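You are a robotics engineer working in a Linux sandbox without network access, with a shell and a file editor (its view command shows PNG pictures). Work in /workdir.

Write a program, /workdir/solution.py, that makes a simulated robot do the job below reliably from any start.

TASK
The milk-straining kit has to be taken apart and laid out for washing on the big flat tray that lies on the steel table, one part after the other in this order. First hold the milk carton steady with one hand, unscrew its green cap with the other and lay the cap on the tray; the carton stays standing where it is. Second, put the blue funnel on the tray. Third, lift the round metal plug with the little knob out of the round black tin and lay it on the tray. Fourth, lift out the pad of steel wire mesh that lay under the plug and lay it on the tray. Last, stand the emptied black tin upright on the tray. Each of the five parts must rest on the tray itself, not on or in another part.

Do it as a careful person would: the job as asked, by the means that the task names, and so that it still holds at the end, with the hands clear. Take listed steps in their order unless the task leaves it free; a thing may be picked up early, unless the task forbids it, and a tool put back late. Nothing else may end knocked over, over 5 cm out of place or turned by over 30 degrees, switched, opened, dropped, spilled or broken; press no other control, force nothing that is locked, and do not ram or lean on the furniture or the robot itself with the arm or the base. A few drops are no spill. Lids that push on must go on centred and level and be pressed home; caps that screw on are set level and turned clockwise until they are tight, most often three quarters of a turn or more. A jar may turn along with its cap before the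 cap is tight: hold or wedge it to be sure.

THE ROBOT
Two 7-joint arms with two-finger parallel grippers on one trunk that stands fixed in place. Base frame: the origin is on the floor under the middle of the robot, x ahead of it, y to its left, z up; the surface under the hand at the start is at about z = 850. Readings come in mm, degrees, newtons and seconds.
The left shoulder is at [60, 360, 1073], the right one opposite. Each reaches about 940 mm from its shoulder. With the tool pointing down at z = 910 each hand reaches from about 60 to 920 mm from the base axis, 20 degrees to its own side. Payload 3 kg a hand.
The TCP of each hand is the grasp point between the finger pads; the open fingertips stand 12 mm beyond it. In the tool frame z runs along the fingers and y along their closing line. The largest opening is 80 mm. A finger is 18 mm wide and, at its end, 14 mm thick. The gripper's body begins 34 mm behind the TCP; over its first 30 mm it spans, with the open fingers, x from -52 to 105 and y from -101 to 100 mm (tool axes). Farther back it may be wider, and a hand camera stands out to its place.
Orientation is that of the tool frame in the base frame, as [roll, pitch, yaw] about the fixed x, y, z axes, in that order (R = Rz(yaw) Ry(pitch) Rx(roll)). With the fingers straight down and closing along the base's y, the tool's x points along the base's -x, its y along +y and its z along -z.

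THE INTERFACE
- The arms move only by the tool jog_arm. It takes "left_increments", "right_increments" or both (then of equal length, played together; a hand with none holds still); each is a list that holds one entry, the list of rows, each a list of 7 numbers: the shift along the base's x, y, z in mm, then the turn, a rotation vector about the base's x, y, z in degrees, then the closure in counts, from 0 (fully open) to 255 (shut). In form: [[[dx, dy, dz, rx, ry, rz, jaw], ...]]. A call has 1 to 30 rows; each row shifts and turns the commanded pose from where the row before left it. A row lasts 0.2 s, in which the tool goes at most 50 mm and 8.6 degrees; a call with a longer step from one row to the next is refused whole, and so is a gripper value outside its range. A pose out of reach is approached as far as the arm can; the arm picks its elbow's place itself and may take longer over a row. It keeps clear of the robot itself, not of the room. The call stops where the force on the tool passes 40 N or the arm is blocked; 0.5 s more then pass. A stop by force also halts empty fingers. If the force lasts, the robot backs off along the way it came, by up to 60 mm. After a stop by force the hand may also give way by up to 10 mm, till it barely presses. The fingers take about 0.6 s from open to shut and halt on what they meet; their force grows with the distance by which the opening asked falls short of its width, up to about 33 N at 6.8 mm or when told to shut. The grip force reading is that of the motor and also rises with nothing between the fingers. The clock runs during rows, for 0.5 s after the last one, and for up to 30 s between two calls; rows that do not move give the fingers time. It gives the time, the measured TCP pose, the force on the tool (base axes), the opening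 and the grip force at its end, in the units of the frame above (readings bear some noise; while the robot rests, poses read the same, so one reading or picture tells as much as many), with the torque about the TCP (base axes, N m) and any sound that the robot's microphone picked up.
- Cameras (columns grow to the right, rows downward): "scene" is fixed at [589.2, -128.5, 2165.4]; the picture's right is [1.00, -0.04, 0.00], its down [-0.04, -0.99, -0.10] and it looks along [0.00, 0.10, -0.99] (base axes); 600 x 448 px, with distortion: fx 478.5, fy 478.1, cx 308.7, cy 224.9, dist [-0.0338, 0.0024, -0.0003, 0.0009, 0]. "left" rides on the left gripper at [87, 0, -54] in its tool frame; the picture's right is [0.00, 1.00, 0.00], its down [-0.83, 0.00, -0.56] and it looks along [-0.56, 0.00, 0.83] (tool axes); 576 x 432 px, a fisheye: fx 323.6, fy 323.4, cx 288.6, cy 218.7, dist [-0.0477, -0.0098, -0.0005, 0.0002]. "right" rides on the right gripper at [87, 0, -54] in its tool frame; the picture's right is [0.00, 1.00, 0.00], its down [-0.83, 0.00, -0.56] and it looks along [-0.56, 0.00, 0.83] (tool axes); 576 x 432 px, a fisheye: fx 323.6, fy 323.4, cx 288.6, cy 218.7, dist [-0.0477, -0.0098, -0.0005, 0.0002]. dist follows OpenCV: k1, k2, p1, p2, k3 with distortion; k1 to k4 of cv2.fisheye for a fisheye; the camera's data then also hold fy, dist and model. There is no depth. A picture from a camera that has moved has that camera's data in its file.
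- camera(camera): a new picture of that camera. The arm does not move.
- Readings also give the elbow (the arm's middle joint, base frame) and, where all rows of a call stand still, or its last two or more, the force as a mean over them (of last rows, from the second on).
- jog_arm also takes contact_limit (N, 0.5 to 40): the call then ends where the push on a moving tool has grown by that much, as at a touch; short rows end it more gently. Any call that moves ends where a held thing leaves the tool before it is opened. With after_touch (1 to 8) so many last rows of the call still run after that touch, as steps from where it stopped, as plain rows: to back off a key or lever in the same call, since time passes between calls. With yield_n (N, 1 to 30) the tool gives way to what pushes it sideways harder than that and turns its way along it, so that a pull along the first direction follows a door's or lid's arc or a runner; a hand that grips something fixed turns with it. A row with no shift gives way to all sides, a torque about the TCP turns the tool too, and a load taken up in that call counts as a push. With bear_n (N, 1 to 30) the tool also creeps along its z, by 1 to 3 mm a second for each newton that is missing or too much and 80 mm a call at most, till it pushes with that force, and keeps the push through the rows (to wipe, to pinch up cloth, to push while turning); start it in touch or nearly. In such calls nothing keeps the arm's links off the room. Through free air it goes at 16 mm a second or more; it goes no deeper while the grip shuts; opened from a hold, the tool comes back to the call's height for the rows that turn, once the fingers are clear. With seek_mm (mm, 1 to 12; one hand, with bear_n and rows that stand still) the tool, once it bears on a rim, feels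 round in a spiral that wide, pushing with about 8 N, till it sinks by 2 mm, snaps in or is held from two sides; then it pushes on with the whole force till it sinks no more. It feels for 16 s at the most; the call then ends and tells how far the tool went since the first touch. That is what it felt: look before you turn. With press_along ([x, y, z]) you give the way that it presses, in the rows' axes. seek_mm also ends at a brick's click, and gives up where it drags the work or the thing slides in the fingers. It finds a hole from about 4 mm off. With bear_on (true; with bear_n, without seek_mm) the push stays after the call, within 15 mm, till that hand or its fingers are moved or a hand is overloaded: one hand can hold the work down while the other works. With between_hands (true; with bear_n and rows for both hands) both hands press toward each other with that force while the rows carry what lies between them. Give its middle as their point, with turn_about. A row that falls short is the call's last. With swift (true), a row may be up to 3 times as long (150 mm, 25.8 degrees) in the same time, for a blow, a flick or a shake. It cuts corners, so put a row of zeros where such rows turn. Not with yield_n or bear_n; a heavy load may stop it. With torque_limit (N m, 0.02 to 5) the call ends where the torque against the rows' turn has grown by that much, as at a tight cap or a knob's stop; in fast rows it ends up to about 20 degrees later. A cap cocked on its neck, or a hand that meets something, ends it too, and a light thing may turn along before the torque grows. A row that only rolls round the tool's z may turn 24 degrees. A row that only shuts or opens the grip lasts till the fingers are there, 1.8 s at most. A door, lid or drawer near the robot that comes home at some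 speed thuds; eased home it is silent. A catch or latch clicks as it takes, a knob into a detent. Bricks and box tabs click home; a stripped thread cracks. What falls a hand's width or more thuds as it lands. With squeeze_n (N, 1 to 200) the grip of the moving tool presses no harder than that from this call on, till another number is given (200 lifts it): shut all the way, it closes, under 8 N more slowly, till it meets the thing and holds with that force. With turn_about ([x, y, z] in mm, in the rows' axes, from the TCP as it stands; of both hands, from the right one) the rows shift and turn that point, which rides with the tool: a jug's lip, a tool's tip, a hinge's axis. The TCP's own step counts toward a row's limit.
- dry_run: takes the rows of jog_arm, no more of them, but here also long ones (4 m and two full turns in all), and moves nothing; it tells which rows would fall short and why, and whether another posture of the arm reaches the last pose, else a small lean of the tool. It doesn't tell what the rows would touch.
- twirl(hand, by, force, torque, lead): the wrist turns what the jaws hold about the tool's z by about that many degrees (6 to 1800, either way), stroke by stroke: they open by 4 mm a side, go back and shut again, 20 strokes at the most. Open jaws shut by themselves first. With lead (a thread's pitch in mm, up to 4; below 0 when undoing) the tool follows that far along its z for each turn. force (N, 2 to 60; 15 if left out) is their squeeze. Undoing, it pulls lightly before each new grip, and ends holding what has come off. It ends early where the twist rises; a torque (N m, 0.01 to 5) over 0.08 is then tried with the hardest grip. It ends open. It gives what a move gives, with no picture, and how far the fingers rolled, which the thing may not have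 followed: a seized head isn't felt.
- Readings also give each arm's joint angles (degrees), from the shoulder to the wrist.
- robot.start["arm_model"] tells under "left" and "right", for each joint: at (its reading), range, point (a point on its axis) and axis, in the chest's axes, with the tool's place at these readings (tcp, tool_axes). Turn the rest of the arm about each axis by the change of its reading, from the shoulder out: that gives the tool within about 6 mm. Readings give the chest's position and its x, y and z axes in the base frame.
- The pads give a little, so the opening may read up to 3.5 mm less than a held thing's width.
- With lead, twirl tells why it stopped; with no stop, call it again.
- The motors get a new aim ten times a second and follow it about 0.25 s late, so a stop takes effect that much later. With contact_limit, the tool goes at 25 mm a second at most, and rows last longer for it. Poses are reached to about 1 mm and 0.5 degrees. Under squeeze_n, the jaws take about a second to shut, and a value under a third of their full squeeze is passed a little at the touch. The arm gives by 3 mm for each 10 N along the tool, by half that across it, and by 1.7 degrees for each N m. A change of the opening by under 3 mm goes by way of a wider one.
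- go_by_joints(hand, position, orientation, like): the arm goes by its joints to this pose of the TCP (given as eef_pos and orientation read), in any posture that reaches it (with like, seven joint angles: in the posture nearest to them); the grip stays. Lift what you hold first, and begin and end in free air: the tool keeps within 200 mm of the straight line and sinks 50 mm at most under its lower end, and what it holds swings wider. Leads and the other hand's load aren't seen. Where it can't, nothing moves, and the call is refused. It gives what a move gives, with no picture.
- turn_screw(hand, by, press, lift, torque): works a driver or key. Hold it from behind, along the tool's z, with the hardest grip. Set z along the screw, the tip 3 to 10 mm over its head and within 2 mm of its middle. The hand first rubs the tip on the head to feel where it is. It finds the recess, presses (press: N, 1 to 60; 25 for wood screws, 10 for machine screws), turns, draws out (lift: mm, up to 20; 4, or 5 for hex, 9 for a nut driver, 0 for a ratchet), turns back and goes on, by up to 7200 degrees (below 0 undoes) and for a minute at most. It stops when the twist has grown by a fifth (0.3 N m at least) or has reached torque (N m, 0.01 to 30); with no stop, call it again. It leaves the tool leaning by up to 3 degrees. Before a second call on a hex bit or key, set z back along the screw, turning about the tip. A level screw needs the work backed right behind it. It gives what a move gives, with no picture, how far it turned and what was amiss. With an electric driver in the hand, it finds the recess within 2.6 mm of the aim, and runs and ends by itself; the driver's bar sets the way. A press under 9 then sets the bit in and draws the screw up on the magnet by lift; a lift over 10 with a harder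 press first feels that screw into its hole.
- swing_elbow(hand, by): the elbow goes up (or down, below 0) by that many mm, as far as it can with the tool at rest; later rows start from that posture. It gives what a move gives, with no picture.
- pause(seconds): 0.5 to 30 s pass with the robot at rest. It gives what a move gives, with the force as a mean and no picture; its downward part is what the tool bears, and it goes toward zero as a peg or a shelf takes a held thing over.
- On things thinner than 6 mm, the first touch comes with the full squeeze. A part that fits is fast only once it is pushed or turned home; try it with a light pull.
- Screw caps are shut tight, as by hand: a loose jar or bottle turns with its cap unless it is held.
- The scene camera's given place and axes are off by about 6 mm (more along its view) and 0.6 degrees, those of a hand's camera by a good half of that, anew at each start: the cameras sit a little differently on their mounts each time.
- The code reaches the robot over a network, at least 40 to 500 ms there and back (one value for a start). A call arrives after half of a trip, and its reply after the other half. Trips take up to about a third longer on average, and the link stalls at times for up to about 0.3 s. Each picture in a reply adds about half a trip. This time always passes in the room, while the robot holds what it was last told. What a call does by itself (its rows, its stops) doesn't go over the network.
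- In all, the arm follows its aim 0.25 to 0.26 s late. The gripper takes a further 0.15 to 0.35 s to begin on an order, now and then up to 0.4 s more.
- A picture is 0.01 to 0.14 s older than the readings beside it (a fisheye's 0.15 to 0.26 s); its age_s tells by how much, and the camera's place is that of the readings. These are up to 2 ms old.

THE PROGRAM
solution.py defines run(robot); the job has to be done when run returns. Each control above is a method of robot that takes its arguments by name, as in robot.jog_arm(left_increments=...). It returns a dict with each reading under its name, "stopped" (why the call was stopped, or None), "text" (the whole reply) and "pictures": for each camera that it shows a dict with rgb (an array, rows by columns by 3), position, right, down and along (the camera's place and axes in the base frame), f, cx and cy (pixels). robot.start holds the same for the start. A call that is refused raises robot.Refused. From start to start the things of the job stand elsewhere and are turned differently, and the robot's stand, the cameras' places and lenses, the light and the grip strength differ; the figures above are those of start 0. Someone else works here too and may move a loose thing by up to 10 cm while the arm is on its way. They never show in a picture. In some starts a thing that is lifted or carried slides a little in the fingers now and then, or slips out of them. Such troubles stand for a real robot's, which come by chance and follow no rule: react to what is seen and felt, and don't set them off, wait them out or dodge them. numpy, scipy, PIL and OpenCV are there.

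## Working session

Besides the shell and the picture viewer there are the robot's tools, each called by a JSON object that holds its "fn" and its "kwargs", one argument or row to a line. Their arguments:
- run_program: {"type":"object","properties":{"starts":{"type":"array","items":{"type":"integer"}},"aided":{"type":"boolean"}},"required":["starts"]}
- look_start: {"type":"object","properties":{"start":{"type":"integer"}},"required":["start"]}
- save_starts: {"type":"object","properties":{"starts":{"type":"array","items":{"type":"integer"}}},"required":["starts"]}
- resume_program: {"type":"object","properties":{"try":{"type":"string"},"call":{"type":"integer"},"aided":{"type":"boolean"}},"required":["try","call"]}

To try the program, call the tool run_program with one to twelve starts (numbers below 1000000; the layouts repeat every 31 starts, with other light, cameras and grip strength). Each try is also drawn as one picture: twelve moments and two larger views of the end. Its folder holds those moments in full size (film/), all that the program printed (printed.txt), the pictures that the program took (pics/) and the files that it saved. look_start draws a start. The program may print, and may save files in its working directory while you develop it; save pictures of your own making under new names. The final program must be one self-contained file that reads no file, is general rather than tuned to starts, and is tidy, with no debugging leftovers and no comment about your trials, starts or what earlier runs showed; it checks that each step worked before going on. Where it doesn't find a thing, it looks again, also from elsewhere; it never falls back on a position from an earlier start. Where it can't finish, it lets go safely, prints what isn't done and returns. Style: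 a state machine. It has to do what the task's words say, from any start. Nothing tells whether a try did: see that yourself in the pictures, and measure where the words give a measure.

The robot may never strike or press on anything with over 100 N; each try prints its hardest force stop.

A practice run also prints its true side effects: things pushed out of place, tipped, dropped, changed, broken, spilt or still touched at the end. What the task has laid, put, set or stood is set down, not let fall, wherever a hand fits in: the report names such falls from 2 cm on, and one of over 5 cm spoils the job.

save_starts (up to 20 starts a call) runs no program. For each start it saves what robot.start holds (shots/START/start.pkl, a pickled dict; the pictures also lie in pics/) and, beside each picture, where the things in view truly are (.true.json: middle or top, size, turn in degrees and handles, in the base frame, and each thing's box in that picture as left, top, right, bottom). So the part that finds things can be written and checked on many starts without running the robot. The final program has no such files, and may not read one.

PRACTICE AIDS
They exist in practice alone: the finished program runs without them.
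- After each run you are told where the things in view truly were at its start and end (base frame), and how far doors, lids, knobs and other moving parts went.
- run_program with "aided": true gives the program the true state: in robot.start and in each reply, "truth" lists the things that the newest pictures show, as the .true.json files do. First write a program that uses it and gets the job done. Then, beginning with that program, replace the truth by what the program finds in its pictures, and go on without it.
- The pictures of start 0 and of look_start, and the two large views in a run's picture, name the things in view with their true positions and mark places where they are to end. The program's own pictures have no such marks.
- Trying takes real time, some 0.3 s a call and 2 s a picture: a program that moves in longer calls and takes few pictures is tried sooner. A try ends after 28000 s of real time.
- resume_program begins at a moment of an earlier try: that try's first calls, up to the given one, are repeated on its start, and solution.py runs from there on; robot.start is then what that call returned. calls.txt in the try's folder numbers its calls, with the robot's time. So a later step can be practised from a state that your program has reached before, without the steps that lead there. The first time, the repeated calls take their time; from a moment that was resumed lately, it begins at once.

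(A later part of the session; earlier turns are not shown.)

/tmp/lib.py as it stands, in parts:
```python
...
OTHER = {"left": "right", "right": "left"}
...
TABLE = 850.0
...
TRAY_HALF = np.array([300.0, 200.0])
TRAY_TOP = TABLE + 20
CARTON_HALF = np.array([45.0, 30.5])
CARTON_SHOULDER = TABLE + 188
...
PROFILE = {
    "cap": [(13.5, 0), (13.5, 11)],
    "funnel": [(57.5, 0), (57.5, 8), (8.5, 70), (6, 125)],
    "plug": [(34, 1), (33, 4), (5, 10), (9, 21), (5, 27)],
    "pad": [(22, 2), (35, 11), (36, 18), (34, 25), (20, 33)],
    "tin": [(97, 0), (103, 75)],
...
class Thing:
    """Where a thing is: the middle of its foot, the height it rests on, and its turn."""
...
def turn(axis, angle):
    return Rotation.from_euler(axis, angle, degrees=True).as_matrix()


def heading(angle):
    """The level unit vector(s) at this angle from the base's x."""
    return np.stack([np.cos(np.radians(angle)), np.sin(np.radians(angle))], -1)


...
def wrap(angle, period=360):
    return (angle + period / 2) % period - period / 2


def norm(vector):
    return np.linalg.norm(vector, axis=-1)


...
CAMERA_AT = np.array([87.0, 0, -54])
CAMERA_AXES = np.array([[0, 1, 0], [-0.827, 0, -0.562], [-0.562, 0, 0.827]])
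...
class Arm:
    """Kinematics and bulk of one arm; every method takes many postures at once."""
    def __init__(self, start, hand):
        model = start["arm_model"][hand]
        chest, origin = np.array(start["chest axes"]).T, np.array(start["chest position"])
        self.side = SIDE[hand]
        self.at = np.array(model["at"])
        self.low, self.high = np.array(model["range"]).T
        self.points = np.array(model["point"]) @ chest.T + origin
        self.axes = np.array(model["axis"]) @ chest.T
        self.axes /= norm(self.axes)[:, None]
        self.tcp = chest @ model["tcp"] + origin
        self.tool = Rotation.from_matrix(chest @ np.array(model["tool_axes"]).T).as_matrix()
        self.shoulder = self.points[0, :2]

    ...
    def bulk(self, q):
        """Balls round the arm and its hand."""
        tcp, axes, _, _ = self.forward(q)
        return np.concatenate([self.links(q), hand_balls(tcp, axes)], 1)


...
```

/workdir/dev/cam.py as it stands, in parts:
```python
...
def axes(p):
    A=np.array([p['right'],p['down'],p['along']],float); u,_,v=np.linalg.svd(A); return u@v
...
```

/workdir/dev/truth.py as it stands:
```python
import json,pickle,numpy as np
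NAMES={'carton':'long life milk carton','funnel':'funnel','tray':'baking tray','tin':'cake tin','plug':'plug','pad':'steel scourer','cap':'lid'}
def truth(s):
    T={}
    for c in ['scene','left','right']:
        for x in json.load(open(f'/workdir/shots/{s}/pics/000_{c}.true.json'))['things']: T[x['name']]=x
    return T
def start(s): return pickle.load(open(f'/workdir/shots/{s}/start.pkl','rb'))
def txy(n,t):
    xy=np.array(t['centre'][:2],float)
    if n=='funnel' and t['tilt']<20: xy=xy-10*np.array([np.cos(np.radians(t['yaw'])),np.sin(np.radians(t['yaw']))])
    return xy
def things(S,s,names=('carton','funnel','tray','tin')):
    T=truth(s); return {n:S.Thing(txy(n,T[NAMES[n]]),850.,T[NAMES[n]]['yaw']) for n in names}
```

```bash
cd /workdir; cat > src/c_see.py <<'EOF'
# ---------------------------------------------------------------------------- pictures

Fit = namedtuple("Fit", "score seen thing")
NO_FIT = Fit(0.0, 0.0, None)

# The outline of an open finger's black pad, as the camera sees it on the tool's plane x = 9.
PAD_OUTLINE = np.array([(40.6, -14.3), (49.2, -5.8), (49.2, 9.7), (39.6, 9.7), (37.1, 5.7),
                        (34.1, 1.7), (33.1, -3.3), (33.1, -14.3)])
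WORK_AREA = (np.array([720.0, -80.0]), 620)     # middle and half width of what is searched


def lens(picture, points):
    """Pixels of points that are given in the axes of the picture's fisheye camera."""
    radius = np.hypot(points[..., 0], points[..., 1]) + 1e-9
    angle = np.arctan2(radius, points[..., 2])
    scale = angle * np.polyval([*picture["dist"][::-1], 1], angle ** 2) / radius
    return np.stack([picture["f"] * points[..., 0] * scale + picture["cx"],
                     picture["fy"] * points[..., 1] * scale + picture["cy"]], -1).astype(np.float32)


def sample(image, pixels):
    return cv2.remap(image, pixels[..., 0], pixels[..., 1], cv2.INTER_LINEAR)


def blur(image, sigma):
    return cv2.GaussianBlur(image.astype(np.float32), (0, 0), sigma)


def square(half, step):
    """The offsets of a square grid; columns run along x and rows along y."""
    ticks = np.arange(-round(half / step), round(half / step) + 1) * step
    return np.stack(np.meshgrid(ticks, ticks), -1)


def drawn(outlines, half, step):
    """Convex outlines (point sets round the origin), filled in on such a grid."""
    n = round(half / step)
    image = np.zeros((2 * n + 1, 2 * n + 1), np.uint8)
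    for points in outlines:
        hull = cv2.convexHull(np.round((points / step + n) * 16).astype(np.int32))
        cv2.fillConvexPoly(image, hull, 255, shift=4)
    return image / np.float32(255)


def slopes(image, sigma):
    smooth = blur(image, sigma)
    return cv2.Sobel(smooth, -1, 1, 0, scale=1 / 8) + 1j * cv2.Sobel(smooth, -1, 0, 1, scale=1 / 8)


def edges(image, valid, sigma, contrast):
    """Edge directions as complex numbers whose size nears 1 where the step passes the contrast."""
    slope = slopes(image, sigma) * sigma * 2.5
    usable = blur(valid, sigma) > 0.97
    return slope / np.sqrt(np.abs(slope) ** 2 + contrast ** 2) * usable, usable


def agreement(field, kernel):
    """How well a kernel of edge directions agrees with a field of them, at every shift."""
    return sum(cv2.matchTemplate(np.float32(part(field)), np.float32(part(kernel)), cv2.TM_CCORR)
               for part in (np.real, np.imag)) / np.abs(kernel).sum()


def doubled(field):
    """Edge directions regardless of which side is the brighter."""
    return field ** 2 / (np.abs(field) + 1e-6)


def peak(scores):
    """The best score, its cell, and its offset from the middle in fractions of cells."""
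    row, col = np.unravel_index(scores.argmax(), scores.shape)
    offset = np.array([col, row]) - (np.array(scores.shape[::-1]) - 1) / 2
    for i, (line, at) in enumerate(((scores[row], col), (scores[:, col], row))):
        if 0 < at < len(line) - 1:
            a, b, c = line[at - 1:at + 2]
            offset[i] += 0.5 * (a - c) / min(a - 2 * b + c, -1e-9)
    return float(scores[row, col]), (row, col), offset


def mount_error(picture):
    """How far the camera sits off its given place (tool axes), judged by the open fingers."""
    grid, rays, spots = square(26, 0.25), [], []
    middle = np.array([42.0, -2.0])
    kernel = slopes(drawn([PAD_OUTLINE - middle], 15, 0.25), 1.5)
    for side in (-1, 1):
        plane = np.dstack([np.full(grid.shape[:2], 9), (grid + middle) * [side, 1]])
        patch = sample(picture["rgb"], lens(picture, (plane - CAMERA_AT) @ CAMERA_AXES.T))
        dark = -np.log(patch.mean(2) + 8)
        score, _, offset = peak(agreement(edges(dark, np.ones_like(dark), 2, 0.4)[0], kernel))
        if score < 0.4:
            return None
        rays.append(np.r_[9, (middle + offset * 0.25) * [side, 1]] - CAMERA_AT)
        spots.append(np.r_[9, middle * [side, 1]])
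    across = [np.eye(3) - np.outer(ray, ray) / (ray @ ray) for ray in rays]
    return np.linalg.solve(sum(across), sum(a @ s for a, s in zip(across, spots))) - CAMERA_AT


class View:
    """A hand camera's picture, with what the robot itself hides in it."""

    def __init__(self, picture, error, gains, opening, hiding):
        self.picture, self.hiding = picture, hiding
        self.axes = np.array([picture["right"], picture["down"], picture["along"]])
        self.eye = picture["position"] + self.axes.T @ CAMERA_AXES @ error
        self.rgb = picture["rgb"].astype(np.float32) * np.float32(gains)
        free = np.zeros(self.rgb.shape[:2], np.uint8)
        cv2.circle(free, (round(picture["cx"]), round(picture["cy"])), round(picture["f"] * 0.99), 1, -1)

        def pixels(points):
            seen = (np.array(points, float) - CAMERA_AT - error) @ CAMERA_AXES.T
            return np.round(lens(picture, seen)).astype(np.int32)

        for side in (-1, 1):
            for section in (((-1, 12), (16, 12), (-1, -7), (16, -7)),
                            ((7, -4), (16, -4), (5, -36), (29, -20), (29, -36))):
                finger = [(x, side * (opening / 2 + y), z) for y, z in section for x in (-11, 11)]
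                cv2.fillConvexPoly(free, cv2.convexHull(pixels(finger)), 0)
        body = pixels([(18, y, -31) for y in np.linspace(-160, 160, 17)])
        cv2.fillPoly(free, [np.r_[body, [[999, 999], [-999, 999]]].astype(np.int32)], 0)
        self.free = free.astype(np.float32)

    def flat(self, xy, z, half, step):
        """The picture laid on the level z round xy: colours, and where they can be used."""
        grid = square(half, step)
        rays = np.dstack([grid + xy, np.full(grid.shape[:2], z)]) - self.eye
        pixels = lens(self.picture, rays @ self.axes.T)
        valid = sample(self.free, pixels) > 0.99
        rays = np.float32(rays / norm(rays)[..., None])
        for ball in self.hiding:
            to = ball[:3] - self.eye
            valid &= rays @ np.float32(to) < np.sqrt(max(to @ to - ball[3] ** 2, 0))
        return sample(self.rgb, pixels), valid

    def cast(self, points, z):
        """Where points appear on the level z."""
        return self.eye[:2] + (points[:, :2] - self.eye[:2]) * (
            (self.eye[2] - z) / np.maximum(self.eye[2] - points[:, 2:], 1))


def grey_gains(view):
    """Gains that make the steel in front of the robot grey."""
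    rgb, valid = view.flat(np.array([750, 0]), TABLE, 300, 6)
    colours = rgb[valid] + 1
    return np.median(colours.mean(1, keepdims=True) / colours, 0)


def greenness(rgb):
    return (rgb[..., 1] - np.maximum(rgb[..., 0], rgb[..., 2])) / (rgb[..., 1] + 8)


def blueness(rgb):
    return (rgb[..., 2] - rgb[..., :2].mean(-1)) / (rgb[..., 2] + 8)


def brownness(rgb):
    red, green, blue = np.moveaxis(rgb, -1, 0)
    return (red - blue) / (red + 8) * (green > blue) * (red > 1.2 * green)


def lightness(rgb):
    return np.log(rgb.mean(-1) + 8)


def darkness(rgb):
    return -lightness(rgb)


def hulls(name, thing):
    """The thing as convex pieces, each a set of points."""
    if name == "carton":
        (a, b), top = CARTON_HALF, CARTON_SHOULDER - TABLE
        corners = [(u * a, v * (b - 1), top - drop) for u in (-1, 1) for v in (-1, 1) for drop in (0, 12)]
        pieces = [np.array(corners + [(-a, 0, top - 28), (a, 0, top - 28)])]
    else:
        ring = heading(np.arange(0, 360, 10))
        rings = [np.c_[ring * r, np.full(len(ring), h)] for r, h in PROFILE[name]]
        pieces = [np.r_[a, b] for a, b in zip(rings, rings[1:])]
    return [piece @ turn("z", thing.yaw).T + [*thing.xy, thing.z] for piece in pieces]


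# How each thing stands out: (feature, its step at the outline, height of the outline, half size).
LOOKS = {
    "carton": (greenness, 0.25, CARTON_SHOULDER - TABLE, 75),
    "cap": (greenness, 0.25, 8, 25),
    "funnel": (blueness, 0.25, 8, 110),
    "plug": (lightness, 0.8, 3, 45),
    "pad": (darkness, 0.4, 18, 50),
    "tin": (darkness, 0.4, 75, 150),
}


def fit(view, name, guess, reach, turns=(0,)):
    """The place near the guess, and the turn among those given, where the outline fits best."""
    feature, contrast, height, size = LOOKS[name]
    level = guess.z + height
    step = max(norm(np.r_[guess.xy, level] - view.eye) / 330, (size + reach) / 140)
    rgb, valid = view.flat(guess.xy, level, size + reach, step)
    field, usable = edges(feature(rgb), valid, 1.3, contrast)
    best = NO_FIT
    for angle in turns:
        thing = Thing(guess.xy, guess.z, guess.yaw + angle, guess.lying)
        outlines = [view.cast(piece, level) - guess.xy for piece in hulls(name, thing)]
        kernel = slopes(drawn(outlines, size, step), 0.8)
        score, (row, col), offset = peak(agreement(field, kernel))
        if score > best.score:
            weight = np.abs(kernel)
            seen = (usable[row:row + len(weight), col:col + len(weight)] * weight).sum() / weight.sum()
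            thing.xy = guess.xy + offset * step
            best = Fit(score, seen, thing)
    return best


def refine(view, name, guess, reach):
    """Fit from coarse to fine; the score is that of the part of the outline in view."""
    if name == "carton":
        passes = [(reach, range(-90, 90, 6)), (10, range(-6, 7, 2)), (4, np.arange(-2, 2.1, 0.5))]
    else:
        passes = [(reach, (0,)), (10, (0,)), (4, (0,))]
    for reach, turns in passes:
        found = fit(view, name, guess, reach, turns)
        if found.seen < 0.3:
            return NO_FIT
        guess = found.thing
    return Fit(found.score / max(found.seen, 0.6), found.seen, guess)


# The colours by which things are found from afar: (feature, its least value, least area).
PATCHES = {"carton": (greenness, 0.2, 2500), "funnel": (blueness, 0.3, 2500),
           "tin": (brownness, 0.22, 2500), "cap": (greenness, 0.2, 200)}


def search(view, name):
    """The best fit at any patch of the thing's colour."""
    feature, least, area = PATCHES[name]
    level = TABLE + (4 if name == "tin" else LOOKS[name][2])
    rgb, valid = view.flat(WORK_AREA[0], level, WORK_AREA[1], 4)
    labels, count = ndimage.label(ndimage.binary_closing((feature(blur(rgb, 1)) > least) & valid))
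    sizes = np.bincount(labels.ravel(), minlength=count + 1)[1:] * 16
    places = square(WORK_AREA[1], 4) + WORK_AREA[0]
    fits = [refine(view, name, Thing(places[labels == i + 1].mean(0)), 70)
            for i in np.argsort(-sizes)[:4] if sizes[i] > area]
    return max(fits, key=lambda found: found.score, default=NO_FIT)


def fit_tray(views, middle, reach, yaws, step):
    """Where the tray's rim fits best on the straight edges of all the views."""
    size = norm(TRAY_HALF) + 10
    field, weight = 0, 0
    for view in views:
        rgb, valid = view.flat(middle, TRAY_TOP - 4, size + reach, step / 2)
        directions, usable = edges(lightness(rgb), valid, 1.2, 0.06)
        field, weight = field + doubled(directions), weight + usable
    field = field / np.maximum(weight, 1)
    field = (blur(field.real, 1.5) + 1j * blur(field.imag, 1.5))[::2, ::2]
    corners = (TRAY_HALF - 4) * [(1, 1), (1, -1), (-1, -1), (-1, 1)]
    best = NO_FIT
    for yaw in yaws:
        kernel = doubled(slopes(drawn([corners @ turn("z", yaw)[:2, :2].T], size, step), 0.9))
        score, _, offset = peak(agreement(field, kernel))
        if score > best.score:
            best = Fit(score, 1.0, Thing(middle + offset * step, TABLE, yaw))
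    return best


def search_tray(views):
    rough = fit_tray(views, np.array([850.0, -80.0]), 320, range(0, 180, 2), 6)
    if rough.thing is None:
        return NO_FIT
    return fit_tray(views, rough.thing.xy, 16, rough.thing.yaw + np.arange(-2, 2.1, 0.5), 4)


EOF
cat > dev/t_see0.py <<'EOF'
import sys,time; sys.path[:0]=['/workdir/dev','/tmp']
import lib as S, numpy as np
from truth import *
np.set_printoptions(precision=1,suppress=True,linewidth=170)
E={}
for s in range(31):
    st=start(s); arms={h:S.Arm(st,h) for h in S.HANDS}; th=things(S,s); V=[]; line=f'{s} '
    for h in S.HANDS:
        p=st['pictures'][h]; e=S.mount_error(p); o=S.OTHER[h]; hid=arms[o].bulk(st[o+'_joint angles'])[0]
        g=S.grey_gains(S.View(p,e,[1,1,1],80,hid)); v=S.View(p,e,g,80,hid); V.append(v)
        for n in ('carton','funnel','tin'):
            f=S.search(v,n)
            if f.thing is not None:
                d=f.thing.xy-th[n].xy; line+=f'| {h[0]} {n} {f.score:.2f} {f.seen:.1f} {d} '+(f'{S.wrap(f.thing.yaw-th[n].yaw,180):.1f} ' if n=='carton' else '')
                if f.seen>.8: E.setdefault(n,[]).append(d)
    t=time.time(); f=S.search_tray(V); print(line,f'|| tray {f.score:.2f} {f.thing.xy-th["tray"].xy} {S.wrap(f.thing.yaw-th["tray"].yaw,180):.1f} {time.time()-t:.1f}s')
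for n,d in E.items(): print(n,np.mean(d,0),np.std(d,0))
EOF
cat src/[a-d]_*.py > /tmp/lib.py; time python3 dev/t_see0.py
```

```text
0 | l carton 0.40 1.0 [ 1.9 -5.2] 1.0 | l tin 0.59 0.5 [ 2.  -1.7] | r carton 0.62 0.7 [-2.9  2.9] -1.5 | r tin 0.11 0.6 [323.4 115.8]  || tray 0.67 [5.4 0.9] 0.5 0.7s
1 | l carton 0.54 1.0 [ 2.5 -5. ] -1.5 | l funnel 0.48 1.0 [ 1.9 -0.8] | l tin 0.73 0.8 [ 1.7 -1. ]  || tray 0.64 [ 5. -3.] -0.5 0.7s
2 | l carton 0.45 0.4 [ -3.2 -18.4] 1.0 | l tin 0.08 1.0 [307.  126.1] | r carton 0.45 1.0 [2.4 2.2] 0.5 | r tin 0.43 0.4 [ 1.8 -9.4]  || tray 0.58 [0.6 2.3] 1.0 0.6s
3 | l funnel 0.30 0.3 [-4.2  0.1] | l tin 0.43 0.4 [ 1.4 -0.7] | r funnel 0.52 0.5 [-2.8 -2.9] | r tin 0.54 0.5 [ -1.2 -12.5]  || tray 0.64 [-0.2 -7.3] -0.5 0.6s
4 | l tin 0.07 0.8 [198.2 142. ] | r tin 0.37 0.3 [ 1.2 -5.8]  || tray 0.66 [2.1 3. ] 0.0 0.7s
5 | l funnel 0.38 0.4 [ 0.6 -4.1] | l tin 0.52 0.4 [ 2.3 -1.8] | r carton 0.56 0.6 [-1.1  1.6] -0.5 | r funnel 0.53 1.0 [-3.2 -3.1] | r tin 0.64 1.0 [ 0.4 -5.9]  || tray 0.61 [-2.4 -4. ] -1.0 0.6s
6 | l tin 0.08 1.0 [201.2 130.5] | r carton 0.60 0.6 [0.  1.8] 0.5 | r funnel 0.60 0.6 [0.5 1.6] | r tin 0.50 0.5 [ 2.7 -5.7]  || tray 0.67 [-1.5  3.8] 0.0 0.6s
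7 | l tin 0.05 1.0 [320.2 123.8] | r carton 0.46 0.8 [ 1.9 13.1] -0.5  || tray 0.68 [-1.2 -3.5] 0.0 0.6s
8 | l funnel 0.49 0.6 [1.9 1.7] | l tin 0.57 0.5 [ 1.5 -1. ] | r tin 0.40 0.4 [ 1.7 -4.1]  || tray 0.68 [3.4 1.9] 0.0 0.6s
9 | l funnel 0.24 0.6 [ 61.1 -25.9] | l tin 0.45 0.4 [-0.9 -0.5] | r carton 0.51 0.7 [-3.   3.4] 3.0 | r funnel 0.47 0.5 [-2.3 -1.2] | r tin 0.40 0.5 [-2.  -4.2]  || tray 0.63 [-4.2  1. ] 1.0 0.6s
10 | l funnel 0.63 0.7 [ 2.4 -0.4] | l tin 0.71 0.6 [ 3.5 -1.4] | r carton 0.59 0.9 [-0.   2.3] 1.0 | r tin 0.30 0.3 [ -0.8 -43.6]  || tray 0.62 [1.5 5.8] 0.0 0.6s
11 | l funnel 0.43 0.5 [-2.8  2.6] | l tin 0.70 0.7 [-1.   0.6] | r funnel 0.63 0.7 [-4.   2.4] | r tin 0.47 0.5 [ 2.6 -2.6]  || tray 0.65 [-5.8  1.8] 0.0 0.6s
12 | l carton 0.53 1.0 [ 1.5 -4.3] -1.0 | l tin 0.41 0.4 [ 1.1 -0.4]  || tray 0.62 [-2.5 -2.9] -0.5 0.6s
13 | l funnel 0.32 0.4 [-3.3  1.2] | l tin 0.69 0.7 [-1.  -1.2] | r tin 0.37 0.3 [ 8.8 -8.4]  || tray 0.64 [-2.2 -5.2] 0.0 0.6s
14 | l carton 0.43 1.0 [-2.4 -6.3] 0.0 | l funnel 0.55 0.9 [-0.7  8.4] | l tin 0.69 0.6 [0.9 2.9] | r carton 0.45 1.0 [ 2.9 13.8] 0.0 | r funnel 0.64 1.0 [-5.2 -0.2] | r tin 0.48 0.5 [-4.  -7.1]  || tray 0.57 [-5.8  0.7] 0.0 0.6s
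15 | l carton 0.48 0.5 [-7.7 -9.7] 2.5 | l tin 0.69 0.8 [-0.7 -1. ]  || tray 0.66 [ 2.  -5.7] -0.5 0.7s
16 | l funnel 0.57 0.9 [0.1 5.4] | l tin 0.53 0.5 [ 0.2 -0.1] | r funnel 0.64 0.7 [-1.3 -1.4] | r tin 0.11 0.6 [969.8 184.2]  || tray 0.68 [-2.4  1.6] -0.5 0.7s
17 | l carton 0.40 0.4 [-6.1 -7.5] 0.5 | l tin 0.08 1.0 [226. 251.] | r tin 0.09 0.8 [317.9 116.3]  || tray 0.61 [ 8.  -3.3] -0.5 0.5s
18 | l tin 0.09 1.0 [232.3 248.3] | r carton 0.43 1.0 [2.7 1.6] -0.5 | r funnel 0.61 1.0 [ 0.1 -1.7] | r tin 0.52 0.6 [ 1.3 -7.7]  || tray 0.61 [7.7 7.6] 1.0 0.6s
19 | l carton 0.54 0.5 [ -3.6 -13. ] 1.5 | l tin 0.48 0.4 [ 2.9 -2.9]  || tray 0.62 [5.2 2.8] 0.5 0.5s
20 | l tin 0.07 1.0 [295.9 156. ] | r carton 0.46 1.0 [-1.4  7. ] 0.5 | r funnel 0.61 1.0 [-1.6 -2.9] | r tin 0.30 0.3 [ -2.9 -10.6]  || tray 0.68 [ 2.7 -0.8] -0.5 0.5s
21 | l carton 0.43 1.0 [-0.1 -3.4] 0.0 | l funnel 0.37 0.4 [-6.3  4.5] | l tin 0.35 0.3 [0.3 2.8] | r carton 0.56 1.0 [1.  6.6] -1.0 | r funnel 0.63 1.0 [-0.7  0.3] | r tin 0.47 0.7 [ 1.1 -1.5]  || tray 0.62 [-4.7  3.6] 0.0 0.5s
22 | l funnel 0.58 1.0 [-5.1  1.2] | l tin 0.70 0.7 [-3.5 -0.1] | r funnel 0.65 0.6 [-3.4 -0.9] | r tin 0.40 0.4 [-1.  -7.2]  || tray 0.66 [-8.4 -4.5] 0.0 0.6s
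23 | l carton 0.47 1.0 [-3.9 -8.5] -0.5 | l funnel 0.36 0.4 [-6.  -3.3] | l tin 0.33 0.3 [-0.1 -0.8] | r carton 0.46 1.0 [2.2 1.9] 1.0 | r tin 0.27 0.3 [  0.6 -11.8]  || tray 0.63 [-1.7  3.2] 0.0 0.6s
24 | l funnel 0.58 1.0 [ 0.2 -2.1] | l tin 0.70 0.7 [-0.3 -2.5] | r carton 0.32 1.0 [ 6.5 -2.5] 0.0 | r funnel 0.66 0.9 [-0.7 -2. ] | r tin 0.59 0.7 [-1.6 -9.1]  || tray 0.58 [-2.3  0.8] 1.0 0.6s
25 | l tin 0.49 0.5 [-0.1  0.5]  || tray 0.60 [4.7 3.3] 1.0 0.7s
26 | l tin 0.06 1.0 [316.6 130.9] | r tin 0.27 0.3 [  0.  -46.4]  || tray 0.65 [ 5. -0.] -1.0 0.7s
27 | l funnel 0.57 1.0 [-4.1 -0.1] | l tin 0.63 0.6 [-0.6 -0.1] | r funnel 0.64 0.9 [0.8 1.1] | r tin 0.38 0.5 [ 6.1 -2.9]  || tray 0.63 [-5.9 -4.9] 0.0 0.7s
28 | l tin 0.70 0.6 [-2.3  0.1] | r carton 0.47 1.0 [0.3 6.5] -0.5 | r tin 0.45 0.5 [ 2.2 -8.3]  || tray 0.67 [-5.5 -2.5] 0.0 0.7s
29 | l tin 0.06 1.0 [325.4 125.5] | r funnel 0.63 0.6 [-0.8 -1.4] | r tin 0.43 0.5 [ 2.7 -8.9]  || tray 0.66 [ 1.4 -0.2] 1.0 0.7s
30 | l carton 0.48 0.8 [-3.7 -9.9] 0.5 | l tin 0.34 0.3 [2.1 0.4] | r carton 0.32 0.6 [0.6 4.7] 11.5 | r tin 0.12 0.6 [329.3 118.2]  || tray 0.67 [ 2.9 -1.1] 0.0 0.7s
carton [1.1 1.2] [2.4 6.6]
funnel [-1.4  0.3] [2.2 3.2]
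tin [220.2 129.8] [113.5  77. ]
real	0m38.537s
user	0m37.814s
sys	0m1.051s
```

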